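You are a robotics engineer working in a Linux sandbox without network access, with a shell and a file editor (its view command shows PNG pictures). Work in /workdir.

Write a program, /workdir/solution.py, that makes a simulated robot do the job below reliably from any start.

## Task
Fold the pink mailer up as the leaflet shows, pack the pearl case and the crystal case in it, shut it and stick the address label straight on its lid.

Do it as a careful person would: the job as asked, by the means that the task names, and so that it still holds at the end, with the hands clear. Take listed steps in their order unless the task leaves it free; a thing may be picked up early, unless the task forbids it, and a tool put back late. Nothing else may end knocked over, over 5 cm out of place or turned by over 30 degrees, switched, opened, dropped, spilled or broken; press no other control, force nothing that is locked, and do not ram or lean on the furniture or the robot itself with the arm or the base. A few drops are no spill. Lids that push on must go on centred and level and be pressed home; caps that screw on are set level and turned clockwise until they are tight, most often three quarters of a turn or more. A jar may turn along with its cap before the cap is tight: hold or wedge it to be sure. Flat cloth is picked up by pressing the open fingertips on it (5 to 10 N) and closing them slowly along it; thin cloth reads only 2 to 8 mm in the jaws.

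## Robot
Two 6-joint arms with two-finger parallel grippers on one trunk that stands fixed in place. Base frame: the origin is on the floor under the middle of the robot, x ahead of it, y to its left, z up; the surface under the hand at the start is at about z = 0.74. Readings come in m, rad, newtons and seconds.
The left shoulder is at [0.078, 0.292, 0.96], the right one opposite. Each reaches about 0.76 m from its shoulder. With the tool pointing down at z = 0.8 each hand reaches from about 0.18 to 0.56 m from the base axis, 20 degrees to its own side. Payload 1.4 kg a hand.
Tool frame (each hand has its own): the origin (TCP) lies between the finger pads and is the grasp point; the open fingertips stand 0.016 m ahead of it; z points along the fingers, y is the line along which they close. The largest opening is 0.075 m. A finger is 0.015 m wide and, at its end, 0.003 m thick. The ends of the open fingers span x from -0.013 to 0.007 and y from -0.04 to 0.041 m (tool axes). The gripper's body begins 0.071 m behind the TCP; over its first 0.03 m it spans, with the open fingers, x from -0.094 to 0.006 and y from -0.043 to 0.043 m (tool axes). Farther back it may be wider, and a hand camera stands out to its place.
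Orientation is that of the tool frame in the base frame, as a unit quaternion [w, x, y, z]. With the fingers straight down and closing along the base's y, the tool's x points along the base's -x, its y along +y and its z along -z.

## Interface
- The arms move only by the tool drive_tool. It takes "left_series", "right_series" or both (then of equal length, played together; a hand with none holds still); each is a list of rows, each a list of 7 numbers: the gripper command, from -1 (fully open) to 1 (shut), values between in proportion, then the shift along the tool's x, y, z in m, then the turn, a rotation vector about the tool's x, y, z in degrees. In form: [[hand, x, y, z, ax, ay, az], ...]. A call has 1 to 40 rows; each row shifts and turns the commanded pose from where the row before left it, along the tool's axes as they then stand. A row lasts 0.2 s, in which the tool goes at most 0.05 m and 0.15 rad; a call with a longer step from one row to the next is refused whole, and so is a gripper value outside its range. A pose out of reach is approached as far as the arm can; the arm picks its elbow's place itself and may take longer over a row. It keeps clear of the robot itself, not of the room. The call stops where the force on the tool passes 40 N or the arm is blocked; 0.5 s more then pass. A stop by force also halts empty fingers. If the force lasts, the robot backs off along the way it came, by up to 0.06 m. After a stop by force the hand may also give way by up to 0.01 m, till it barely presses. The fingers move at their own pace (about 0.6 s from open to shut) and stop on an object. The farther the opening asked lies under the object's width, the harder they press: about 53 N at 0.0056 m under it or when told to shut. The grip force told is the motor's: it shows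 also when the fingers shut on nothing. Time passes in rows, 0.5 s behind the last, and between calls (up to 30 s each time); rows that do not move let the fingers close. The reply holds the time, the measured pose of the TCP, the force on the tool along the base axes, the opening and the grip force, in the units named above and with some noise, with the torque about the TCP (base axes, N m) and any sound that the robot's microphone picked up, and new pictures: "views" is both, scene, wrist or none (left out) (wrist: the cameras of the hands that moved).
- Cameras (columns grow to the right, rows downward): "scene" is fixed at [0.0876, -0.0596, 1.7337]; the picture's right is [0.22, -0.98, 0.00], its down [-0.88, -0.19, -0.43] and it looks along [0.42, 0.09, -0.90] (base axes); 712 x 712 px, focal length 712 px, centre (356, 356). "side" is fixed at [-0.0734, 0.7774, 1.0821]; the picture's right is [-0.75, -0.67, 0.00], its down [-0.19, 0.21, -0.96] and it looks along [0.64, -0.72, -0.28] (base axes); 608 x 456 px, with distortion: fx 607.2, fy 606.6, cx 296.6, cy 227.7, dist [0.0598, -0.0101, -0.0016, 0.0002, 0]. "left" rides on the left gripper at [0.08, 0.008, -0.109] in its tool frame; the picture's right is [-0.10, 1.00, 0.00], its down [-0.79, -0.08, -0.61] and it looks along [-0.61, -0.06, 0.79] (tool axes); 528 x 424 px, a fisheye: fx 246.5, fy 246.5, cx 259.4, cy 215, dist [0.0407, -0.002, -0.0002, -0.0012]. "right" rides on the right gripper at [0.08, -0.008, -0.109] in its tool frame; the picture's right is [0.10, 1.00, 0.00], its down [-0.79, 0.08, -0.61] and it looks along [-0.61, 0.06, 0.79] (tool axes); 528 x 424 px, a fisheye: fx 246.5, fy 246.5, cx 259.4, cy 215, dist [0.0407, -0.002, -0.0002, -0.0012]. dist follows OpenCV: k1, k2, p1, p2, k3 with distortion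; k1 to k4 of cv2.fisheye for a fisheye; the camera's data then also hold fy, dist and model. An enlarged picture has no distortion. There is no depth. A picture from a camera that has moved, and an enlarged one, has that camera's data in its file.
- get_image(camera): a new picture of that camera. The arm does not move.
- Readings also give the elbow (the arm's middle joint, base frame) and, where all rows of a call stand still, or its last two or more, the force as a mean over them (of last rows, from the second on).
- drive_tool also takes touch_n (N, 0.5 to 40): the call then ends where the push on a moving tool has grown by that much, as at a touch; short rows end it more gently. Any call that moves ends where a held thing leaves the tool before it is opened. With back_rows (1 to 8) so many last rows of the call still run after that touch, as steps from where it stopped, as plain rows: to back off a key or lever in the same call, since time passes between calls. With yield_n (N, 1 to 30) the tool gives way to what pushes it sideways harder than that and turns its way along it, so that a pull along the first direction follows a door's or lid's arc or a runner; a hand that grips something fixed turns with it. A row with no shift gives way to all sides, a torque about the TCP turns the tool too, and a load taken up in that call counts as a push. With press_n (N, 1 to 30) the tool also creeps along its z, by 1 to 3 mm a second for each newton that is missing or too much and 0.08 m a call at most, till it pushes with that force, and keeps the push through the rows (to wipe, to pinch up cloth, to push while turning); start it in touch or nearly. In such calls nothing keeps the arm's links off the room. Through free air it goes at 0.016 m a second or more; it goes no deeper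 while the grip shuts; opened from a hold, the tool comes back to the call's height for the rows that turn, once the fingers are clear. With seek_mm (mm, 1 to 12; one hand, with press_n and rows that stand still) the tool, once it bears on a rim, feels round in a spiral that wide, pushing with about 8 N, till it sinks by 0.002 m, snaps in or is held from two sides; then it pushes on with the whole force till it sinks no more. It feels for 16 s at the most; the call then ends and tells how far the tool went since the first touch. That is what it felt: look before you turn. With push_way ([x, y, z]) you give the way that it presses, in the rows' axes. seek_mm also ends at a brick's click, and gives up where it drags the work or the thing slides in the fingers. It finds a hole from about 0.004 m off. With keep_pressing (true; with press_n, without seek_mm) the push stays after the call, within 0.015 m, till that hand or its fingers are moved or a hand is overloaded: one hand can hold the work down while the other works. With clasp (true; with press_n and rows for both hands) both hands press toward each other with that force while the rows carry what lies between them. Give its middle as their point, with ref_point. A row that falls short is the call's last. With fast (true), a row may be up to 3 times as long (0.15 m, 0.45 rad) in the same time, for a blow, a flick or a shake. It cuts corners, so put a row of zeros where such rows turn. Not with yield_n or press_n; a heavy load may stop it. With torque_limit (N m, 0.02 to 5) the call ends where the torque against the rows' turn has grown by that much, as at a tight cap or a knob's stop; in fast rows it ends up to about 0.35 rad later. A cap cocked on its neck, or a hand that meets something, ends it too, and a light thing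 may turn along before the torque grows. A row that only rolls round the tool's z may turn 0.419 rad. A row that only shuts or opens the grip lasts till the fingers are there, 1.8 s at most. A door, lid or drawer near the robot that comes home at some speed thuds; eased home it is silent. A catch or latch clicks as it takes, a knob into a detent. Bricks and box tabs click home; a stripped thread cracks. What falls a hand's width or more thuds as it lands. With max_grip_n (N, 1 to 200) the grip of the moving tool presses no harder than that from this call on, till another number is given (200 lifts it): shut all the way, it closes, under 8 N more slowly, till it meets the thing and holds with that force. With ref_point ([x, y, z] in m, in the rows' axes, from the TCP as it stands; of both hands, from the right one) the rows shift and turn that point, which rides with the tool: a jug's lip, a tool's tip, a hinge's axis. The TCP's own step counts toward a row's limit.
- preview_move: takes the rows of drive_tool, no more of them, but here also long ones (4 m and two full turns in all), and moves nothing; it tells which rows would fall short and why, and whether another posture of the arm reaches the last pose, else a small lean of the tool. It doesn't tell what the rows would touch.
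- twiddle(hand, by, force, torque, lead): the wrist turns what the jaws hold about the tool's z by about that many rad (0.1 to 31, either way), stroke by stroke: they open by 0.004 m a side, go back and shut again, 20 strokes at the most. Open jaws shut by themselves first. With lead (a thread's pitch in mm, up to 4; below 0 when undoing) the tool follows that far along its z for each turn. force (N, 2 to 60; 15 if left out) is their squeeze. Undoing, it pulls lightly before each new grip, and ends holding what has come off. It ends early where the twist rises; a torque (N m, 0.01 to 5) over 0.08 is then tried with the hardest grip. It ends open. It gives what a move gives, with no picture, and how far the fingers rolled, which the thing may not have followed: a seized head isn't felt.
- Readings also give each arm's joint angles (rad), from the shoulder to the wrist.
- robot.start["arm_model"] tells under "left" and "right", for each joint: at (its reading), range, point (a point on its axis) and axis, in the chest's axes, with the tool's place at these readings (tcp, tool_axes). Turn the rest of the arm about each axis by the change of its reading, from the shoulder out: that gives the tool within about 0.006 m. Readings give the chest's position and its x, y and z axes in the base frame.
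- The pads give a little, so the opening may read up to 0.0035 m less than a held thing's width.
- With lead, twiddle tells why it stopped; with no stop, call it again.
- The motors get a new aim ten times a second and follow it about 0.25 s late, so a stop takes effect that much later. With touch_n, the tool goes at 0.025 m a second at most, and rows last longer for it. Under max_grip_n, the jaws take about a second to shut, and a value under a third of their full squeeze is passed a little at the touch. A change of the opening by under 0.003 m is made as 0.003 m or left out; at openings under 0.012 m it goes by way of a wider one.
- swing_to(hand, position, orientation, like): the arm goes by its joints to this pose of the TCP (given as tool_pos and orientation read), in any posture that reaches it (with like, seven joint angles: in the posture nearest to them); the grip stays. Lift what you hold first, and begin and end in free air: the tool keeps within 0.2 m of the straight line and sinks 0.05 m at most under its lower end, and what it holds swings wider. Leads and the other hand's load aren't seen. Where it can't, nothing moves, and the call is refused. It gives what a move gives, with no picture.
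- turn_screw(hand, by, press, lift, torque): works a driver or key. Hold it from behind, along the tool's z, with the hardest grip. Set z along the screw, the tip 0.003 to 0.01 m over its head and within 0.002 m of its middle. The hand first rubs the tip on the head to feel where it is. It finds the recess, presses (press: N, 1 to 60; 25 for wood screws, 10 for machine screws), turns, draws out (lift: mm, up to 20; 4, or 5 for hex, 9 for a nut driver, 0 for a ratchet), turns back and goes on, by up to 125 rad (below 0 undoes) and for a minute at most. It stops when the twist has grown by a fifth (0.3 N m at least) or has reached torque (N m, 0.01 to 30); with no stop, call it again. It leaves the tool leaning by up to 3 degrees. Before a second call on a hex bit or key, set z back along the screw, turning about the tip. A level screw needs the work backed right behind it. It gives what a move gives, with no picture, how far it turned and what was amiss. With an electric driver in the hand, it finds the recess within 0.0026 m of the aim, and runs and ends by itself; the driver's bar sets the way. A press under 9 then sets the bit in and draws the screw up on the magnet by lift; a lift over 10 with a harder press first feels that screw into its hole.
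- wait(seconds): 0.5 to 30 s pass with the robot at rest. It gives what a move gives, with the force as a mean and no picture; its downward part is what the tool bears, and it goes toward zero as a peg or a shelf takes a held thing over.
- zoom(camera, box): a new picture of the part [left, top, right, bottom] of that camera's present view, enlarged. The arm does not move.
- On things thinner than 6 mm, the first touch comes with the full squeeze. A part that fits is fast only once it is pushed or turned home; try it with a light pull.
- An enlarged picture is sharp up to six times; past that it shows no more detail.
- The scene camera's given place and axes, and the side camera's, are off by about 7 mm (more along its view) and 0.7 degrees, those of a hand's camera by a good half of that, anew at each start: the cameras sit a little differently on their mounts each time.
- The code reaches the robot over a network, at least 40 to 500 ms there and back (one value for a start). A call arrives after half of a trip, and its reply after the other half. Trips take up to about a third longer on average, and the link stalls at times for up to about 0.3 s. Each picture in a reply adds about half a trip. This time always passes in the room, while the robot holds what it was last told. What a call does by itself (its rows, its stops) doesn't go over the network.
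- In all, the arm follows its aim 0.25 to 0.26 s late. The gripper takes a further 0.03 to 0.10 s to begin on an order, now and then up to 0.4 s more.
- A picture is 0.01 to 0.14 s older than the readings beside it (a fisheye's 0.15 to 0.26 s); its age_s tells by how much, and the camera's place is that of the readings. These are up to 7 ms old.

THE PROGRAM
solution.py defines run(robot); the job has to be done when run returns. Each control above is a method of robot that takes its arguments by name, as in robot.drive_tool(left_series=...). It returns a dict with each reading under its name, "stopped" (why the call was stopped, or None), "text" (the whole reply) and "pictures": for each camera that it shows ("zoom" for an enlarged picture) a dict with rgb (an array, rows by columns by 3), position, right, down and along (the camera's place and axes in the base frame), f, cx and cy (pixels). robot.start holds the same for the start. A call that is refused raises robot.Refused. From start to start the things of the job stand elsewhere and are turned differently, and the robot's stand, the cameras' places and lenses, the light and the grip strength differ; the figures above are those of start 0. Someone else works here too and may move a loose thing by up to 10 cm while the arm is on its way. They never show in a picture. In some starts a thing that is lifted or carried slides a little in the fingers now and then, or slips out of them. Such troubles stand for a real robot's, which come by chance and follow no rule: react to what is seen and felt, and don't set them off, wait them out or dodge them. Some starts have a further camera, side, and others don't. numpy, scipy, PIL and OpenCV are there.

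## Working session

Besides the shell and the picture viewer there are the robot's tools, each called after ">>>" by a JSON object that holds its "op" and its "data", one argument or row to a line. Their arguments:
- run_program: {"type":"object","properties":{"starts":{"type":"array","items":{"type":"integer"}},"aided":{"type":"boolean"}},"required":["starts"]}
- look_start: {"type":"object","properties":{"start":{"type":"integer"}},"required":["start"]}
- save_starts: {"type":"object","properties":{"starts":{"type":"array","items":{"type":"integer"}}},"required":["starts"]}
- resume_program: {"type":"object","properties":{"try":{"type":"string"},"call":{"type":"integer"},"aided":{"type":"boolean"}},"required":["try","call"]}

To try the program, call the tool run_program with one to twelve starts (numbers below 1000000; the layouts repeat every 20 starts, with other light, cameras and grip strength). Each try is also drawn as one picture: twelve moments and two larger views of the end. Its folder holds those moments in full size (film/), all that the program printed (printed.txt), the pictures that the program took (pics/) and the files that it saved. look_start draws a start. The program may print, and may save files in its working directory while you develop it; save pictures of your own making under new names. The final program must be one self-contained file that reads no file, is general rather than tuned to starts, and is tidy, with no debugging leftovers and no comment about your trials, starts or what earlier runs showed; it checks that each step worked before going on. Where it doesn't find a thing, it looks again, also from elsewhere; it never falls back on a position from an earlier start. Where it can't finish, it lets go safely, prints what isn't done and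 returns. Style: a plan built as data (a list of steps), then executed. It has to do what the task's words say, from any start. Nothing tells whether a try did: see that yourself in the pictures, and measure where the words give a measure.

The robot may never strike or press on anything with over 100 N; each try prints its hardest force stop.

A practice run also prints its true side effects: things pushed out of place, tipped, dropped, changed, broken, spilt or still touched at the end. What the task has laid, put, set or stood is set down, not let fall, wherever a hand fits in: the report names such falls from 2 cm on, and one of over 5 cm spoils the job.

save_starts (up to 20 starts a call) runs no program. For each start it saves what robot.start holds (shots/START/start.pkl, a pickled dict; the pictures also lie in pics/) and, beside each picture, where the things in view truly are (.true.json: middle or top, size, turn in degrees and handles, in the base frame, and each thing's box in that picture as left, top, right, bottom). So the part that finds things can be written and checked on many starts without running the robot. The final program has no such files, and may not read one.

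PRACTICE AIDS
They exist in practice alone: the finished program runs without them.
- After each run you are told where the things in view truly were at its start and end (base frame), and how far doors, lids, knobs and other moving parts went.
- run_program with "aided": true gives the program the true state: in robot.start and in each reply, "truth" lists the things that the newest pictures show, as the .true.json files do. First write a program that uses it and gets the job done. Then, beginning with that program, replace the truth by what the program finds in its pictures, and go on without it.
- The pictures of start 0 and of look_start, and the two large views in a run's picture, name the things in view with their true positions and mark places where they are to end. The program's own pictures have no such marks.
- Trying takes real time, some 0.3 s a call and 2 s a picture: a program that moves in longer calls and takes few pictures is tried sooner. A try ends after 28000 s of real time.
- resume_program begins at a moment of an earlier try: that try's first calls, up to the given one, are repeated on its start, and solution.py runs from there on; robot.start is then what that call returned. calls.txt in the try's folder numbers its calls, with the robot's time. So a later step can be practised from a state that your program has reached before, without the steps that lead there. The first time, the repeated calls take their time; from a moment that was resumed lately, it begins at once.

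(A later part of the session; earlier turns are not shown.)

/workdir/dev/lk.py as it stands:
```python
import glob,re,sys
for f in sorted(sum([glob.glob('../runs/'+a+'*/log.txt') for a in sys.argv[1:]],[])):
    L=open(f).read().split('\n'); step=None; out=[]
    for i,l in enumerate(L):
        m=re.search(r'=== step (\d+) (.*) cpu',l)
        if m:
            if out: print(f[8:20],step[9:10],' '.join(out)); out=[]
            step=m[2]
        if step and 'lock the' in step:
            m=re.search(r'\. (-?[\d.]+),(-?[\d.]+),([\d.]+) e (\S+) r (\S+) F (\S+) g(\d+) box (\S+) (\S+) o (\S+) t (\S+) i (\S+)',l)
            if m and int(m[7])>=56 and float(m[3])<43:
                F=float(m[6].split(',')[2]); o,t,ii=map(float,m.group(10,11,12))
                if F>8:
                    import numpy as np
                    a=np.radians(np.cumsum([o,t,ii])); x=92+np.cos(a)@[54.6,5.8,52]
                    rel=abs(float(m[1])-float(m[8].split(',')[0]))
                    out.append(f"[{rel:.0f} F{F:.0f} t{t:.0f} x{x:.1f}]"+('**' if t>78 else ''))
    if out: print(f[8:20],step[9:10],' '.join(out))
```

```bash
cd /workdir/dev; ./sm 083_start31 083_start38 083_start24 083_start32 083_start22 083_start30 2>&1 | cut -c1-260; python3 lk.py 083 | cut -c1-200
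```

```text
083_start31 #3 Sp d #4 gL[143:-0.7,0.9,0.0 q0.53] T[158:left back ear 5] gL[164:-0.9,1.3,0.0 q0.50] #5 d gL[192:-0.1,0.4,0.0 q0.39] #6 T[221:right back ear -2] d #8 Sc d gL[306:0.9,-0.4,0.0 q0.43] T[321:front 0] gL[327:0.4,-0.1,0.0 q0.42] #9 gL[343:0.5,-0.4,0.
083_start38 d #3 Sp d #4 T[173:left back ear 4] d #6 d T[246:right back ear 6] d #8 d d T[331:front 6] #9 ![357:"right hand out of reach, approached as far as arm can: row ] T[357:a pose lies out of right arm's reach] ![360:"right hand out of reach, approached
083_start24 #2 Sp d L[106:d-9,32,-39 q0.88] ddd #6 T[219:right back ear 6] #8 T[273:front 5] T[293:front 5] T[314:front 7] #13 T[502:left wall has not clicked home] T[557:left wall has not clicked home] T[610:left wall has not clicked home] gL[619:-4.9,-1.9,0.
083_start32 d #3 d T[123:right inner 12] #4 T[161:left back ear 5] #7 d ![217:left hand out of reach, approached as far as arm can: row 14] T[217:a pose lies out of left arm's reach] ![219:row 25 (left hand): arm was blocked (arm near other arm); co] T[219:a h
083_start22 #2 Sp d ddd #5 d L[206:d31,-14,-3 q0.89] Sc #6 ![256:row 14 (right hand): force on tool passed its limit at 40 N ] T[256:a hand was stopped: stopped in row 14 (right hand): force on] #8 T[297:front 4] T[316:front 7] #13 clickclick #14 clickclick #1
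083_start30 #2 d Sc dd #4 T[175:left back ear 3] #6 T[229:right back ear 6] dd #13 T[457:left wall has not clicked home] T[512:left wall has not clicked home] L[523:d21,15,-14 q0.68] T[573:left wall has not clicked home] T[626:left wall has not clicked home] L
083_start22/ l [82 F14 t72 x85.3] [83 F19 t72 x85.3] [85 F25 t72 x85.3] [83 F14 t84 x86.6]**
083_start22/ r [80 F12 t84 x86.6]**
083_start24/ l [75 F16 t81 x77.0]** [77 F21 t81 x77.0]** [78 F26 t81 x76.9]** [76 F18 t80 x77.2]** [77 F23 t80 x77.2]** [78 F26 t80 x77.2]** [76 F15 t80 x77.3]** [77 F21 t80 x77.3]** [78 F24 t80 x77.3
083_start30/ l [82 F11 t71 x85.8] [84 F17 t72 x86.5] [86 F22 t72 x86.6] [84 F13 t71 x86.6] [86 F20 t72 x86.7] [87 F24 t72 x86.7] [84 F12 t70 x86.6] [85 F18 t71 x86.7] [87 F24 t72 x86.6] [82 F11 t70 x8
083_start30/ r [82 F13 t85 x86.7]**
083_start31/ l [78 F11 t65 x85.7] [78 F19 t72 x85.7] [81 F25 t73 x85.6] [79 F12 t70 x86.6] [80 F20 t72 x86.6] [82 F26 t72 x86.7] [79 F14 t71 x86.6] [81 F21 t72 x86.6] [82 F26 t72 x86.7] [76 F11 t70 x8
083_start32/ l [77 F11 t68 x80.0] [77 F15 t76 x79.9] [79 F23 t76 x79.9] [75 F9 t79 x77.8]** [76 F18 t79 x77.8]** [78 F22 t79 x77.8]** [76 F11 t75 x80.6] [77 F18 t75 x80.7] [79 F25 t75 x80.7] [70 F9 t5
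083_start32/ r [84 F12 t85 x86.6]**
083_start38/ l [83 F15 t68 x86.6] [85 F19 t71 x86.7] [85 F24 t72 x86.7] [83 F13 t71 x86.7] [85 F20 t72 x86.7] [86 F24 t72 x86.7] [83 F16 t71 x86.7] [85 F21 t72 x86.6] [85 F25 t72 x86.6] [81 F13 t68 x8
```

```bash
cd /workdir/dev; cat lk.py seg; grep -n "=== step 13" -A75 /workdir/runs/083_start31/log.txt | cut -c1-215
```

```text
import glob,re,sys
for f in sorted(sum([glob.glob('../runs/'+a+'*/log.txt') for a in sys.argv[1:]],[])):
    L=open(f).read().split('\n'); step=None; out=[]
    for i,l in enumerate(L):
        m=re.search(r'=== step (\d+) (.*) cpu',l)
        if m:
            if out: print(f[8:20],step[9:10],' '.join(out)); out=[]
            step=m[2]
        if step and 'lock the' in step:
            m=re.search(r'\. (-?[\d.]+),(-?[\d.]+),([\d.]+) e (\S+) r (\S+) F (\S+) g(\d+) box (\S+) (\S+) o (\S+) t (\S+) i (\S+)',l)
            if m and int(m[7])>=56 and float(m[3])<43:
                F=float(m[6].split(',')[2]); o,t,ii=map(float,m.group(10,11,12))
                if F>8:
                    import numpy as np
                    a=np.radians(np.cumsum([o,t,ii])); x=92+np.cos(a)@[54.6,5.8,52]
                    rel=abs(float(m[1])-float(m[8].split(',')[0]))
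                    out.append(f"[{rel:.0f} F{F:.0f} t{t:.0f} x{x:.1f}]"+('**' if t>78 else ''))
    if out: print(f[8:20],step[9:10],' '.join(out))
#!/bin/bash
# seg RUN FROM TO : log lines between two calls
awk -F'[][]' -v a=$2 -v b=$3 '$2>=a && $2<=b' /workdir/runs/$1*/log.txt | sed 's/\]  */] /' | cut -c1-${W:-200}
216:[472] === step 13 lock the left side wall cpu 65
217-[472]   room [  0.326  -0.001 -83.551] -> [  0.39   0.   -90.  ] rating 14
218-[473]     . l L -42,16,23 e -1,0,-2 F 0.2,-0.5,5.5 g2  | box 6,64,1 -6 t0 b=31
219-[476]   look 389,0,-90 d-1,0,0 e-2,0,0.3 q0.77 
220-[478]   gR -0.8,1.5,0.0 q0.73
221-[482]     . r L -43,-51,23 e -1,-0,-2 F 0.2,-0.5,5.6 g2 | R 89,64,33 e -1,1,1 F -1.2,2.8,-0.3 g26  | box 0,2,1 -0 t0 
222-[483]     . r L -43,-51,23 e -1,-0,-2 F -0.8,0.2,7.6 g2 | R 89,64,33 e -0,0,1 F -0.6,0.7,-0.5 g1  | box 0,2,1 -0 t0 
223-[484]     . r L -43,-49,23 e -1,2,-2 F 0.6,-0.5,5.2 g2 | R 87,34,26 e -2,3,-0 F 1.0,-4.9,9.3 g1  | box -2,5,1 2 t0 b=91 rbe=92
224-[485]     . r L -43,-49,23 e -1,2,-2 F 0.7,0.8,4.3 g2 | R 87,33,25 e -2,2,-1 F 0.5,-5.8,11.9 g1  | box -2,5,1 2 t0 
225-[486]     . l L -41,-50,95 e 1,2,-0 F -1.3,-0.4,-0.4 g24 | R 87,33,25 e -2,2,-1 F 1.6,-3.5,11.8 g1 apart 23 | box -2,6,1 2 t0 f=86
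226-[488]     . r R 97,37,25 e -2,3,-1 F 0.1,-1.7,7.6 g1  | box -2,6,1 2 t0 rbe=65
227-[491]   look 393,1,-88 d4,1,2 e-2,-1,0.3 q0.77 b=91 rbe=67
228-[493]   gL -3.7,0.7,0.0 q0.78
229-[494]     . l R 99,29,25 e -2,3,-1 F 0.7,-0.1,7.2 g1 | L -208,2,7 e 2,2,0 F 0.3,-0.3,1.6 g0  | box -1,2,1 -0 t0 
230-[495]    . -92.7,1.7,60.8 e 1.7,1.7,2.2 r 0.3,-0.4,-0.4 F -1,-0,1 g53 box -0.7,2.1,1.0 0.7 o 87.4 t 8.3 i 38.6 sum 46.9 ears 95.9 91.4 f 86.3 b 91.3
231-[496]    . -78.6,2.9,50.3 e 3.0,2.9,3.9 r 0.7,-0.7,-0.1 F -1,-1,2 g44 box -0.7,2.1,1.0 0.7 o 90.5 t 23.8 i 53.1 sum 76.9 ears 95.9 91.4 f 86.3 b 91.3
232-[497]    . -76.8,4.9,33.3 e 2.2,4.9,3.3 r 0.9,-0.8,-0.0 F -1,0,2 g33 box -0.7,2.1,1.0 0.7 o 86.7 t 31.9 i 99.3 sum 131.2 ears 95.9 91.5 f 86.3 b 91.3
233-[498]    . -78.3,3.2,29.5 e 3.4,3.2,2.4 r 0.4,-0.8,0.2 F -1,-1,1 g22 box 0.3,1.0,1.0 0.7 o 88.6 t 29.8 i 121.0 sum 150.8 ears 89.6 89.4 f 86.3 b 91.3
234-[499]    . -80.6,2.5,29.2 e 4.9,2.5,1.7 r 0.2,-1.0,-0.1 F -1,0,0 g14 box 0.3,1.0,1.0 0.7 o 90.4 t 31.8 i 132.1 sum 163.9 ears 90.0 90.0 f 86.3 b 91.3
235-[500]    . -83.6,3.6,28.6 e 4.9,3.6,2.6 r 0.6,-1.0,0.2 F -0,-1,2 g10 box 0.3,1.0,1.0 0.7 o 90.5 t 45.4 i 127.5 sum 172.9 ears 90.0 90.1 f 86.3 b 91.3
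236-[502]    . -80.9,0.6,39.2 e 1.0,0.6,-2.8 r -0.2,0.0,-0.0 F -0,-0,-2 g14 box 0.3,1.0,2.0 1.7 o 89.6 t 41.3 i 121.4 sum 162.7 ears 89.7 89.5 f 86.3 b 91.3
237-[503]    . -81.0,6.2,46.4 e -1.0,0.5,-1.5 r -0.1,0.6,0.4 F -0,0,0 g30 box -1.6,4.1,2.0 -0.3 o 89.7 t 37.8 i 112.3 sum 150.1 ears 89.5 89.5 f 86.3 b 91.3
238-[504]    . -77.5,13.3,50.1 e 0.0,2.2,-0.2 r 0.3,0.4,0.4 F 1,1,0 g48 box -2.5,6.1,1.0 -2.3 o 88.5 t 40.2 i 99.7 sum 139.9 ears 90.0 90.0 f 86.3 b 91.3
239-[505]    . -76.4,15.5,48.4 e -0.9,-0.5,-2.3 r -0.5,0.1,0.9 F 0,2,3 g49 box -3.4,8.2,1.0 -3.3 o 89.4 t 43.2 i 106.4 sum 149.6 ears 90.0 89.9 f 86.3 b 91.3
240-[506]    . -77.2,13.2,44.7 e 1.7,-0.5,-1.8 r -0.2,-0.6,0.1 F -1,0,2 g58 box -3.4,8.2,1.0 -3.3 o 89.0 t 46.9 i 113.7 sum 160.6 ears 89.7 89.4 f 86.3 b 91.3
241-[507]    . -79.9,13.4,43.1 e 4.3,0.1,-2.6 r -0.1,-1.2,0.6 F 1,-0,4 g58 box -3.4,8.2,1.0 -3.3 o 90.5 t 52.6 i 124.0 sum 176.6 ears 90.0 90.1 f 86.3 b 91.3
242-[508]    . -81.2,12.1,39.7 e 3.0,-1.2,-4.9 r -0.3,-0.9,0.1 F 2,-0,11 g58 box -3.4,8.2,1.0 -3.3 o 90.0 t 64.9 i 113.9 sum 178.8 ears 89.8 89.6 f 86.3 b 91.3
243-[509]    . -81.5,11.0,37.7 e 2.6,-2.3,-6.9 r -0.5,-0.5,0.1 F 2,-0,19 g59 box -3.4,8.2,1.0 -3.3 o 89.8 t 71.9 i 107.2 sum 179.1 ears 89.6 89.5 f 86.3 b 91.3
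244-[510]    . -84.0,8.9,34.7 e 0.2,-4.4,-9.9 r -0.7,-0.2,0.0 F 2,-2,25 g59 box -3.4,8.2,1.0 -3.3 o 89.7 t 72.8 i 106.2 sum 179.0 ears 89.5 89.5 f 86.3 b 91.3
245-[511]    . -77.3,14.7,45.4 e 0.3,-0.6,-3.0 r -0.3,0.6,-0.3 F 2,1,5 g55 box -3.4,8.2,1.0 -3.3 o 87.9 t 63.4 i 90.7 sum 154.1 ears 89.5 89.4 f 86.3 b 91.3
246-[512]    . -77.3,14.8,47.5 e 1.2,-1.2,-3.2 r -0.6,-0.0,-0.3 F -0,1,2 g51 box -3.4,8.2,1.0 -3.3 o 87.3 t 58.1 i 91.5 sum 149.6 ears 89.5 89.4 f 86.3 b 91.3
247-[513]    . -78.4,12.9,43.6 e 3.5,-0.8,-2.8 r -0.3,-1.0,-0.2 F 0,0,4 g59 box -3.4,8.2,1.0 -3.3 o 88.8 t 60.7 i 102.3 sum 163.0 ears 89.5 89.4 f 86.3 b 91.3
248-[514]    . -81.7,13.2,42.1 e 6.0,-0.0,-3.6 r -0.1,-1.9,0.5 F 1,-1,4 g59 box -3.4,8.2,1.0 -3.3 o 90.1 t 66.5 i 113.5 sum 180.0 ears 89.6 89.6 f 86.3 b 91.3
249-[515]    . -82.5,11.4,39.0 e 5.1,-1.8,-5.7 r -0.3,-1.5,0.5 F 2,-2,12 g59 box -3.4,8.2,1.0 -3.3 o 89.9 t 70.4 i 109.7 sum 180.1 ears 89.5 89.5 f 86.3 b 91.3
250-[516]    . -83.5,10.8,37.3 e 4.1,-2.5,-7.4 r -0.5,-1.6,0.6 F 3,-4,20 g59 box -3.4,8.2,1.0 -3.3 o 89.8 t 71.5 i 108.6 sum 180.1 ears 89.5 89.5 f 86.3 b 91.3
251-[517]    . -85.1,8.6,34.8 e 2.5,-4.6,-9.9 r -1.0,-1.1,0.5 F 3,-3,26 g59 box -3.4,8.2,1.0 -3.3 o 89.8 t 72.4 i 107.8 sum 180.2 ears 89.5 89.5 f 86.3 b 91.3
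252-[518]    . -79.0,15.3,45.9 e 1.6,0.0,-2.5 r -0.3,-0.0,0.1 F 1,1,3 g53 box -4.4,8.2,1.0 -3.3 o 88.0 t 62.0 i 93.6 sum 155.6 ears 89.5 89.4 f 86.3 b 91.3
253-[519]    . -79.7,13.4,47.6 e 1.3,-2.6,-3.1 r -0.9,-0.5,0.2 F 0,-0,4 g49 box -4.4,9.2,1.0 -4.3 o 87.5 t 58.2 i 92.5 sum 150.7 ears 89.5 89.4 f 86.3 b 91.3
254-[520]    . -81.7,11.9,43.0 e 2.7,-1.8,-3.4 r -0.5,-0.6,-0.2 F -0,-2,4 g58 box -4.4,8.2,1.0 -3.3 o 89.1 t 65.0 i 102.2 sum 167.2 ears 89.4 89.4 f 86.3 b 91.3
255-[521]    . -82.8,13.7,42.2 e 8.3,0.5,-3.5 r -0.2,-2.4,0.5 F 0,-3,4 g58 box -4.4,9.2,1.0 -4.3 o 90.0 t 68.4 i 111.6 sum 180.0 ears 89.5 89.5 f 86.3 b 91.3
256-[522]    . -83.3,11.8,39.2 e 7.8,-1.4,-5.6 r -0.5,-2.2,0.5 F 3,-2,14 g58 box -4.4,9.2,1.0 -4.3 o 89.9 t 70.7 i 109.4 sum 180.1 ears 89.5 89.5 f 86.3 b 91.3
257-[523]    . -85.4,9.7,36.5 e 5.7,-3.5,-8.3 r -0.6,-2.0,0.5 F 5,-3,21 g58 box -4.4,9.2,1.0 -4.3 o 89.8 t 71.8 i 108.3 sum 180.1 ears 89.5 89.5 f 86.3 b 91.3
258-[524]    . -86.6,8.4,33.3 e 4.6,-4.8,-11.5 r -1.0,-1.5,0.4 F 3,-4,26 g58 box -4.4,9.2,1.0 -4.3 o 89.8 t 72.5 i 107.7 sum 180.2 ears 89.5 89.5 f 86.3 b 91.3
259-[525]    . -82.3,13.4,44.4 e 0.8,-1.9,-4.0 r -0.8,0.0,-0.1 F 0,1,3 g55 box -5.4,9.3,1.0 -4.3 o 88.5 t 65.7 i 95.0 sum 160.7 ears 89.5 89.4 f 86.3 b 91.3
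260-[526]    . -75.9,13.7,46.7 e -2.9,-2.4,-4.0 r -0.7,0.7,0.8 F -1,2,4 g52 box -5.3,10.3,1.0 -4.3 o 90.2 t 55.9 i 90.9 sum 146.8 ears 89.7 89.7 f 86.3 b 91.3
261-[527]    . -75.8,12.8,44.1 e 0.6,-1.0,-2.4 r -0.4,-0.3,-0.1 F -1,0,2 g58 box -5.3,10.3,1.0 -5.3 o 89.9 t 60.3 i 95.4 sum 155.7 ears 89.7 89.7 f 86.3 b 91.3
262-[528]    . -79.9,12.0,42.2 e 1.8,-1.3,-3.4 r -0.5,-0.8,0.4 F -0,0,3 g58 box -5.3,10.3,1.0 -5.3 o 90.2 t 67.8 i 107.5 sum 175.3 ears 89.7 89.7 f 86.3 b 91.3
263-[529]    . -81.4,11.2,39.7 e 0.3,-2.1,-4.9 r -0.5,-0.3,-0.0 F 1,1,11 g58 box -5.3,10.3,1.0 -5.3 o 90.0 t 70.0 i 106.9 sum 176.9 ears 89.7 89.7 f 86.3 b 91.3
264-[530]    . -83.1,10.3,37.8 e -1.4,-3.0,-6.8 r -0.4,0.4,0.1 F -0,-0,18 g58 box -5.3,10.3,1.0 -5.3 o 89.8 t 71.8 i 105.9 sum 177.7 ears 89.7 89.7 f 86.3 b 91.3
265-[531]    . -85.2,7.9,34.6 e -3.5,-5.4,-10.1 r -0.8,1.0,0.2 F 1,-3,25 g59 box -5.3,10.3,1.0 -5.3 o 89.7 t 72.2 i 105.6 sum 177.8 ears 89.6 89.5 f 86.3 b 91.3
266-[532]    . -77.4,14.6,45.3 e -2.3,-0.7,-3.1 r -0.1,0.8,0.2 F -0,-1,5 g55 box -5.3,10.3,1.0 -5.3 o 88.4 t 65.4 i 85.7 sum 151.1 ears 89.6 89.5 f 86.3 b 91.3
267-[533]    . -71.2,13.4,87.9 e 1.4,1.1,-1.5 r -0.2,0.2,-0.1 F -1,-0,-1 g55 box -5.3,10.3,1.0 -4.3 o 88.4 t 41.5 i 73.4 sum 114.9 ears 87.9 89.2 f 86.3 b 91.3
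268-[537]   look 400,4,-92 d7,3,-5 e-3,-3,-0.5 q0.75 lo=51 lt=39 li=75 rfe=102/98 rbe=64/60 ri=26/21
269-[537]   TROUBLE the left wall has not clicked home
270-[540]   look 400,4,-92 d0,-0,0 e-3,-3,-0.4 q0.74 b=90 lo=51 lt=36 li=78 rfe=102/98 rbe=64/60
271-[541]    . -243.1,-87.8,189.2 e 0.2,2.7,-0.8 r 0.1,0.3,-0.1 F 1,-0,-1 g75 box -2.9,3.8,2.0 3.4 o 88.4 t 41.5 i 73.4 sum 114.9 ears 87.9 89.2 f 86.0 b 91.6
272-[544]   look 401,4,-89 d1,-0,3 e-3,-3,-0.1 q0.73 b=90 rbe=72/67 ri=29/21
273-[546]   gL -5.1,0.8,0.0 q0.68
274-[547]     . l R 97,29,25 e -3,3,-1 F 0.5,-0.6,7.7 g1 | L -209,1,6 e 1,1,-1 F -0.1,-0.4,0.4 g0  | box -3,3,2 0 t0 li=73 lo=52 lt=41
275-[548]     . l R 97,29,25 e -3,3,-1 F 1.0,-1.3,6.7 g1 | L -94,1,58 e 0,1,-1 F -1.4,0.0,0.1 g53  | box -3,3,2 0 t0 lbe=89 lfe=88 lo=60
276-[549]     . l R 98,29,25 e -3,3,-1 F -0.1,0.1,7.0 g1 | L -82,2,45 e -1,2,-1 F -1.2,-0.1,0.4 g44  | box -3,3,1 0 t0 lo=76
277-[550]    . -77.3,2.9,30.1 e 1.7,2.9,0.1 r 0.3,-0.4,-0.1 F -0,-0,-0 g33 box -1.7,2.7,1.0 0.1 o 85.1 t 42.0 i 94.6 sum 136.6 ears 88.8 89.3 f 86.0 b 91.6
278-[551]    . -79.1,2.4,27.4 e 2.5,2.4,0.3 r 0.3,-0.8,0.0 F -0,1,1 g24 box -1.7,2.7,1.0 0.1 o 87.7 t 48.7 i 102.6 sum 151.3 ears 89.2 89.4 f 86.0 b 91.6
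279-[552]    . -82.6,2.6,27.9 e 2.8,2.6,0.4 r 0.3,-0.8,-0.3 F -1,-0,1 g14 box -1.7,2.7,1.0 0.1 o 89.6 t 53.4 i 115.0 sum 168.4 ears 89.4 89.5 f 86.0 b 91.6
280-[553]   !! ['stopped in row 4 (left hand): the held thing left the tool; the commanded pose is now the measured one']
281-[554]    . -85.7,1.8,25.8 e 2.8,1.8,-0.2 r 0.5,-0.6,-0.2 F 1,-0,-0 g8 box -1.8,-0.3,1.0 0.1 o 90.2 t 63.9 i 115.9 sum 179.8 ears 89.7 89.6 f 86.0 b 91.6
282-[556]    . -81.5,-1.3,40.1 e 2.0,-1.3,-1.9 r -0.2,-0.6,-0.3 F 1,0,-1 g14 box -1.8,-1.3,3.0 0.1 o 89.1 t 58.1 i 107.0 sum 165.1 ears 89.6 89.4 f 86.0 b 91.6
283-[557]    . -81.4,5.3,46.8 e 0.3,-0.4,-1.1 r 0.0,-0.1,0.5 F -1,-0,-1 g30 box -2.8,0.7,3.0 -0.9 o 88.1 t 51.5 i 102.9 sum 154.4 ears 89.2 89.4 f 86.0 b 91.6
284-[558]    . -82.5,8.7,47.2 e -3.3,-2.3,-3.0 r -0.5,0.8,1.0 F 1,0,-1 g48 box -3.7,3.7,3.0 -2.9 o 88.7 t 48.4 i 110.3 sum 158.7 ears 89.3 89.4 f 86.0 b 91.6
285-[559]    . -79.8,12.7,46.5 e -2.6,-3.3,-4.2 r -1.0,-0.0,1.0 F -0,1,2 g48 box -4.7,6.7,1.0 -4.9 o 88.2 t 52.3 i 102.9 sum 155.2 ears 89.3 89.4 f 86.0 b 91.6
286-[560]    . -80.4,10.0,42.7 e 0.1,-3.7,-3.8 r -0.7,-0.2,0.0 F -0,-0,4 g59 box -4.7,6.7,1.0 -4.9 o 89.1 t 60.3 i 106.3 sum 166.6 ears 89.3 89.4 f 86.0 b 91.6
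287-[561]    . -82.6,11.1,41.7 e 3.2,-2.2,-4.0 r -0.6,-1.4,0.8 F 1,-0,4 g59 box -4.7,6.7,1.0 -4.9 o 90.0 t 68.3 i 111.7 sum 180.0 ears 89.5 89.5 f 86.0 b 91.6
288-[562]    . -83.2,9.6,39.4 e 2.7,-3.7,-5.3 r -0.6,-1.2,0.7 F 0,-0,11 g59 box -4.7,6.7,1.0 -4.9 o 89.9 t 70.2 i 109.9 sum 180.1 ears 89.5 89.5 f 86.0 b 91.6
289-[563]    . -84.2,8.3,37.1 e 1.7,-5.0,-7.5 r -0.3,-1.1,0.6 F 2,-1,20 g59 box -4.7,6.7,1.0 -4.9 o 89.8 t 71.6 i 108.5 sum 180.1 ears 89.5 89.5 f 86.0 b 91.6
290-[564]    . -86.1,6.1,33.5 e -0.3,-7.2,-11.2 r -0.8,-0.7,0.8 F 3,-2,26 g59 box -4.7,6.7,1.0 -4.9 o 89.8 t 72.5 i 107.7 sum 180.2 ears 89.5 89.5 f 86.0 b 91.6
291-[565]    . -79.5,12.2,44.0 e -0.2,-3.1,-4.4 r -0.5,0.5,-0.4 F 1,2,1 g55 box -4.7,6.7,1.0 -4.9 o 89.8 t 70.9 i 108.0 sum 178.9 ears 89.5 89.5 f 86.0 b 91.6
```

```bash
cd /workdir/dev; diff <(sed -n '/^def roll_side/,/^def latched/p' ../runs/080_start38/solution.py) <(sed -n '/^def roll_side/,/^def latched/p' m_moves.py); python3 lk.py 07 080 081 082 | cut -c1-230 | grep " l " | tail -32
```

```text
33c33
<     slid = if_small(1000 * job.fingertip(hand)[0] - side * 88, 9)
---
>     slid = felt = if_small(1000 * job.fingertip(hand)[0] - side * 88, 9)
37c37,38
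<     for spin in (84, 87, 82, 90):   # the far fingertip climbs the wall's top, the near one swings the tabs out over their slots
---
>     for further, spin in ((1.5, 84), (4.5, 85), (7, 87), (-1, 84)):
>         slid = felt + side * further    # the far fingertip climbs the wall's top, the near one swings the tabs out over their slots
070_start20/ l [78 F10 t82 x86.6]** [78 F16 t84 x86.6]**
073_start21/ l [64 F15 t50 x82.6] [65 F20 t61 x82.7] [67 F26 t72 x83.1] [64 F9 t69 x86.7] [66 F18 t71 x86.7] [68 F24 t72 x86.7] [63 F12 t73 x81.9] [64 F20 t73 x81.9] [67 F26 t73 x81.9] [63 F10 t69 x86.6] [64 F19 t71 x86.4] [66 F25
073_start31/ l [79 F12 t56 x85.2] [80 F17 t70 x85.8] [82 F24 t72 x86.0] [78 F14 t72 x86.5] [79 F18 t84 x86.6]**
073_start33/ l [87 F9 t84 x86.6]**
073_start36/ l [90 F9 t85 x86.7]**
077_start21/ l [81 F15 t70 x86.6] [83 F22 t71 x86.7] [86 F26 t71 x86.7] [80 F14 t70 x86.6] [83 F23 t71 x86.7] [84 F27 t71 x86.6] [79 F12 t74 x81.4] [81 F21 t74 x81.4] [83 F26 t74 x81.4] [78 F17 t70 x86.6] [80 F24 t71 x86.6] [82 F2
077_start28/ l [80 F12 t85 x86.6]**
077_start37/ l [81 F11 t57 x85.7] [82 F18 t65 x86.7] [84 F22 t69 x86.6] [81 F11 t69 x86.7] [81 F18 t70 x86.7] [83 F24 t72 x86.7] [80 F12 t72 x82.8] [82 F18 t72 x82.8] [84 F24 t72 x82.8] [80 F14 t72 x86.3] [81 F19 t73 x86.6] [83 F2
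078_start37/ l [81 F10 t59 x86.6] [81 F10 t61 x86.6] [83 F17 t66 x86.7] [83 F17 t69 x86.6] [85 F22 t71 x86.6] [85 F22 t71 x86.7] [80 F11 t70 x86.6] [80 F11 t70 x86.6] [81 F18 t71 x86.7] [81 F18 t72 x86.6] [83 F23 t72 x86.6] [83 F2
079_start37/ l [82 F12 t59 x86.6] [82 F12 t60 x86.6] [83 F20 t67 x86.6] [83 F20 t68 x86.6] [85 F25 t72 x86.6] [85 F25 t76 x86.6] [81 F10 t81 x86.7]** [81 F10 t82 x86.6]** [82 F17 t84 x86.7]** [82 F17 t84 x86.7]**
080_start21/ l [82 F14 t68 x86.7] [82 F20 t70 x86.6] [83 F24 t91 x86.6]**
080_start28/ l [81 F13 t86 x86.6]**
080_start32/ l [76 F12 t75 x80.4] [77 F18 t75 x80.5] [79 F24 t75 x80.5] [77 F12 t74 x80.9] [78 F19 t74 x80.9] [80 F25 t74 x80.9] [74 F10 t81 x72.8]** [75 F17 t82 x73.2]** [77 F26 t84 x73.3]** [73 F13 t74 x78.3] [74 F19 t72 x78.3] 
080_start37/ l [80 F12 t72 x85.3] [82 F18 t72 x85.3] [83 F23 t72 x85.2] [80 F9 t86 x86.7]**
080_start38/ l [82 F11 t84 x86.6]**
```

```bash
cd /workdir/dev; grep -n "=== step 13" -A50 /workdir/runs/083_start22/log.txt | cut -c1-195 | tail -36; grep -n "=== step 14" -A30 /workdir/runs/083_start22/log.txt | cut -c1-195 | tail -18
```

```text
195-[437]    . -82.0,2.0,30.3 e 3.5,2.0,2.8 r 0.5,-0.8,0.0 F 0,-0,-1 g14 box 2.0,0.4,1.0 0.3 o 90.4 t 32.9 i 130.3 sum 163.2 ears 89.9 91.0 f 83.2 b 90.2
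196-[438]    . -84.5,2.7,29.5 e 4.0,2.7,3.5 r 0.3,-1.0,0.2 F -1,-1,2 g10 box 2.0,0.4,1.0 0.3 o 90.5 t 43.7 i 127.6 sum 171.3 ears 89.9 90.1 f 83.2 b 90.2
197-[440]    . -83.0,-0.3,42.1 e 0.4,-0.3,0.1 r -0.3,-0.2,-0.4 F -0,0,-2 g14 box 1.1,-0.7,2.0 1.3 o 89.5 t 40.5 i 120.6 sum 161.1 ears 89.4 89.5 f 83.2 b 90.2
198-[441]    . -81.9,5.3,49.4 e -0.4,-0.4,1.5 r -0.1,0.1,0.6 F -0,1,-1 g30 box -0.2,2.2,1.0 -0.7 o 90.4 t 37.1 i 107.2 sum 144.3 ears 89.9 89.8 f 83.2 b 90.2
199-[442]    . -78.9,11.5,51.1 e 0.2,0.4,0.8 r -0.1,0.2,0.6 F -0,-1,1 g48 box -1.4,5.2,1.0 -2.7 o 90.4 t 40.1 i 97.4 sum 137.5 ears 90.0 90.0 f 83.2 b 90.2
200-[443]    . -78.4,14.0,49.1 e -1.3,-2.0,-1.6 r -0.9,0.2,0.5 F -1,-0,6 g49 box -2.5,7.1,1.0 -3.7 o 90.4 t 45.6 i 102.0 sum 147.6 ears 90.0 90.0 f 83.2 b 90.2
201-[444]    . -80.1,12.9,45.8 e 0.3,-0.8,-0.6 r -0.4,-0.3,-0.1 F 0,-1,5 g58 box -2.5,7.1,1.0 -3.7 o 88.9 t 48.4 i 110.9 sum 159.3 ears 89.3 90.0 f 83.2 b 90.2
202-[445]    . -83.1,13.1,44.0 e 2.6,-0.2,-1.7 r 0.2,-1.2,0.8 F -0,-0,5 g58 box -2.5,7.1,1.0 -3.7 o 90.5 t 54.9 i 122.7 sum 177.6 ears 89.9 90.0 f 83.2 b 90.2
203-[446]    . -84.5,12.1,40.6 e 1.2,-1.2,-4.1 r 0.1,-0.9,0.5 F 3,-2,14 g58 box -2.5,7.1,1.0 -3.7 o 89.7 t 72.0 i 106.7 sum 178.7 ears 89.7 89.5 f 83.2 b 90.2
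204-[447]    . -85.4,11.0,39.1 e 0.3,-2.3,-5.5 r -0.1,-0.7,0.7 F 1,-2,19 g58 box -2.5,7.1,1.0 -3.7 o 89.7 t 72.0 i 106.7 sum 178.7 ears 89.7 89.5 f 83.2 b 90.2
205-[448]    . -87.4,8.9,36.8 e -1.7,-4.4,-7.8 r -0.5,-0.4,0.5 F 1,-3,25 g59 box -2.5,7.1,1.0 -3.7 o 89.7 t 72.0 i 106.7 sum 178.7 ears 89.7 89.5 f 83.2 b 90.2
206-[449]    . -80.6,14.3,47.0 e -1.5,-1.0,-1.5 r -0.3,0.6,-0.2 F 2,-0,5 g54 box -2.5,7.1,1.0 -3.7 o 88.1 t 62.2 i 92.2 sum 154.4 ears 89.1 89.4 f 83.2 b 90.2
207-[450]    . -81.0,14.1,49.6 e -1.0,-2.0,-1.1 r -0.7,-0.3,0.3 F 1,2,2 g51 box -2.5,7.1,1.0 -3.7 o 87.4 t 52.7 i 94.5 sum 147.2 ears 89.0 89.4 f 83.2 b 90.2
208-[451]    . -80.8,12.0,45.1 e 2.6,-1.7,-1.3 r -0.7,-0.6,-0.2 F 0,-1,4 g58 box -2.5,7.1,1.0 -3.7 o 88.6 t 61.7 i 98.7 sum 160.4 ears 89.2 89.4 f 83.2 b 90.2
209-[452]    . -84.3,12.3,43.4 e 4.9,-1.0,-2.2 r -0.4,-1.9,0.8 F 0,-0,4 g58 box -2.5,7.1,1.0 -3.7 o 90.1 t 69.9 i 110.2 sum 180.1 ears 89.7 89.6 f 83.2 b 90.2
210-[453]   !! ['heard: click, click']
211-[453]    . -85.3,10.7,39.8 e 3.9,-2.5,-4.8 r -0.6,-1.6,0.6 F 2,-2,14 g58 box -2.5,7.1,1.0 -3.7 o 89.8 t 83.7 i 96.7 sum 180.4 ears 89.5 89.5 f 83.2 b 90.2
212-[454]    . -83.6,13.9,46.7 e -0.1,0.1,2.0 r 0.1,0.1,-0.3 F 0,-0,-0 g58 box -2.5,7.1,1.0 -3.7 o 89.5 t 82.4 i 96.8 sum 179.2 ears 89.4 89.5 f 83.2 b 90.2
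213-[455]    . -77.8,12.0,88.4 e 1.3,0.8,1.0 r -0.1,0.1,-0.3 F -0,-1,-0 g58 box -2.5,7.1,1.0 -3.7 o 89.5 t 82.4 i 96.8 sum 179.2 ears 89.4 89.5 f 83.2 b 90.2
214-[457]    . -247.4,-39.7,191.3 e 0.3,0.7,1.3 r 0.2,0.0,-0.3 F -0,-0,-1 g75 box -1.5,6.1,1.0 -4.7 o 89.5 t 82.4 i 96.8 sum 179.2 ears 89.4 89.5 f 87.6 b 90.7
215-[458]    . -247.3,-39.6,191.3 e 0.4,0.8,1.3 r 0.2,0.0,-0.3 F -0,-0,-1 g75 box -1.5,6.1,1.0 -4.7 o 89.5 t 82.4 i 96.8 sum 179.2 ears 89.4 89.5 f 87.6 b 90.7
216-[463]   look 347,-33,-99 d5,2,-4 e-1,1,0.2 q0.87 b=90 lfe=90 lo=90 lt=90/82 li=90/97 rbe=94
217-[463] === step 14 lock the right side wall cpu 63
218-[463]   room [  0.347  -0.033 -98.772] -> [  0.36   0.   -90.  ] rating 14
219-[465]   gL 0.8,-0.4,0.0 q0.85
220-[466]     . l L -42,-51,31 e -0,1,6 F -0.2,-0.0,0.3 g33  | box 1,1,1 -0 t0 f=88 lbe=90 lfe=89 li=97 lo=90 lt=82 rbe=94
221-[467]     . l L -42,-51,30 e -0,1,5 F 0.3,-0.1,-0.3 g2  | box 1,1,1 -0 t0 f=89
222-[468]     . l L -43,-52,29 e -1,1,4 F -2.6,-1.6,9.6 g2  | box 1,1,1 -0 t0 
223-[469]     . l L -61,-47,29 e 7,4,4 F 1.4,0.7,6.1 g2  | box -23,11,2 8 t1 
224-[470]     . l L -42,-53,95 e 0,-1,0 F 0.6,-0.1,0.1 g24  | box 11,1,1 -1 t0 
225-[475]   look 359,-10,-91 d-1,-10,-1 e-2,1,0.1 q0.87 lt=90/82 li=90/97
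226-[477]   gL 1.3,0.8,0.0 q0.87
227-[478]     . l L -78,-1,53 e -3,-1,-5 F 0.5,1.2,9.9 g40  | box 1,2,1 -0 t0 
228-[480]   gR 1.3,0.3,0.0 q0.85
229-[481]     . r L -78,-1,53 e -3,-1,-5 F 0.4,0.9,9.6 g40 | R 87,-1,22 e 1,-1,0 F 0.9,-0.7,0.1 g44  | box 1,2,1 -0 t0 rbe=105 rfe=107
230-[482]     . r L -78,-1,53 e -3,-1,-5 F 0.5,1.0,10.1 g40 | R 117,-1,70 e 1,-1,-0 F -0.5,1.7,-0.9 g44  | box 1,2,1 -0 t0 rbe=95 rfe=96
230-[482]     . r L -78,-1,53 e -3,-1,-5 F 0.5,1.0,10.1 g40 | R 117,-1,70 e 1,-1,-0 F -0.5,1.7,-0.9 g44  | box 1,2,1 -0 t0 rbe=95 rfe=96
231-[485]   gR 2.6,0.4,0.0 q0.84
232-[486]     . r L -78,-1,53 e -3,-1,-5 F 0.8,-0.2,9.2 g40 | R 211,-2,8 e 1,-2,1 F 0.0,-0.3,0.7 g0  | box 1,2,1 -0 t0 
233-[487]    . 93.7,0.4,61.9 e -0.7,0.4,3.3 r 0.6,0.6,0.2 F 1,-1,1 g53 box 0.7,1.6,1.0 -0.1 o 85.8 t 8.7 i 44.2 sum 52.9 ears 96.2 95.2 f 89.6 b 90.2
234-[488]    . 79.4,0.7,51.5 e -2.1,0.7,5.1 r 0.8,1.2,0.6 F 1,-1,2 g44 box 0.7,1.6,1.0 -0.1 o 90.6 t 14.9 i 65.6 sum 80.5 ears 96.2 95.2 f 89.6 b 90.2
235-[489]    . 76.0,2.2,33.7 e -3.0,2.2,3.7 r 0.7,1.1,0.4 F 0,0,1 g34 box -0.3,1.6,1.0 -0.1 o 90.4 t 11.2 i 117.8 sum 129.0 ears 96.2 95.2 f 89.6 b 90.2
236-[490]    . 77.5,2.0,30.6 e -4.2,2.0,3.5 r 0.9,1.4,0.0 F -0,-1,1 g24 box -2.3,0.5,1.0 -0.1 o 89.4 t 9.9 i 136.4 sum 146.3 ears 89.4 89.4 f 89.6 b 90.2
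237-[491]   !! ['stopped in row 4 (right hand): the held thing left the tool; the commanded pose is now the measured one']
238-[492]    . 80.1,1.5,29.7 e -5.4,1.5,2.2 r 0.4,1.7,0.2 F -2,-2,2 g15 box -3.3,0.5,1.0 -0.1 o 90.5 t 27.9 i 134.2 sum 162.1 ears 90.1 90.1 f 89.6 b 90.2
239-[493]    . 82.0,1.6,28.3 e -6.5,1.6,2.3 r 0.3,1.9,0.2 F -0,-2,2 g10 box -3.3,0.5,1.0 -0.1 o 90.6 t 41.3 i 130.6 sum 171.9 ears 90.2 90.2 f 89.6 b 90.2
240-[495]    . 78.5,1.1,41.1 e -2.4,1.1,-0.9 r 0.1,0.7,0.3 F -2,1,-2 g14 box -3.3,0.5,4.0 -0.1 o 89.8 t 39.6 i 123.6 sum 163.2 ears 89.5 89.5 f 89.6 b 90.2
241-[496]    . 79.7,5.1,46.6 e 0.7,-0.5,-1.2 r -0.0,-0.0,-0.6 F 1,-0,0 g30 box -4.3,0.5,2.0 -0.1 o 88.7 t 34.8 i 118.8 sum 153.6 ears 89.4 89.4 f 89.6 b 90.2
242-[497]    . 77.4,10.3,49.7 e 0.9,-0.8,-0.6 r -0.2,-0.1,-0.7 F -1,-1,3 g48 box -4.3,0.5,1.0 -0.1 o 88.2 t 42.8 i 107.9 sum 150.7 ears 89.4 89.3 f 89.6 b 90.2
243-[498]    . 73.8,13.6,49.0 e -0.7,-2.4,-1.7 r -0.9,1.3,-1.1 F -0,-2,7 g51 box -4.3,1.5,1.0 0.9 o 88.0 t 53.7 i 101.1 sum 154.8 ears 89.3 89.3 f 89.6 b 90.2
244-[499]    . 75.0,14.3,44.9 e -2.9,0.5,-1.6 r 0.1,1.0,0.4 F -0,-0,6 g58 box -4.3,1.5,1.0 0.9 o 89.7 t 51.0 i 117.1 sum 168.1 ears 89.5 89.5 f 89.6 b 90.2
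245-[500]    . 76.4,14.3,43.0 e -6.8,1.0,-2.7 r 0.7,2.7,-1.4 F -3,-2,8 g58 box -4.3,1.5,1.0 0.9 o 90.4 t 58.6 i 121.0 sum 179.6 ears 90.0 90.0 f 89.6 b 90.2
246-[501]   !! ['heard: click, click']
247-[501]    . 76.2,12.3,39.4 e -7.0,-1.0,-5.2 r 0.1,2.5,-0.8 F -3,-1,12 g58 box -4.3,1.5,1.0 0.9 o 89.6 t 84.4 i 96.0 sum 180.4 ears 89.5 89.5 f 89.6 b 90.2
```

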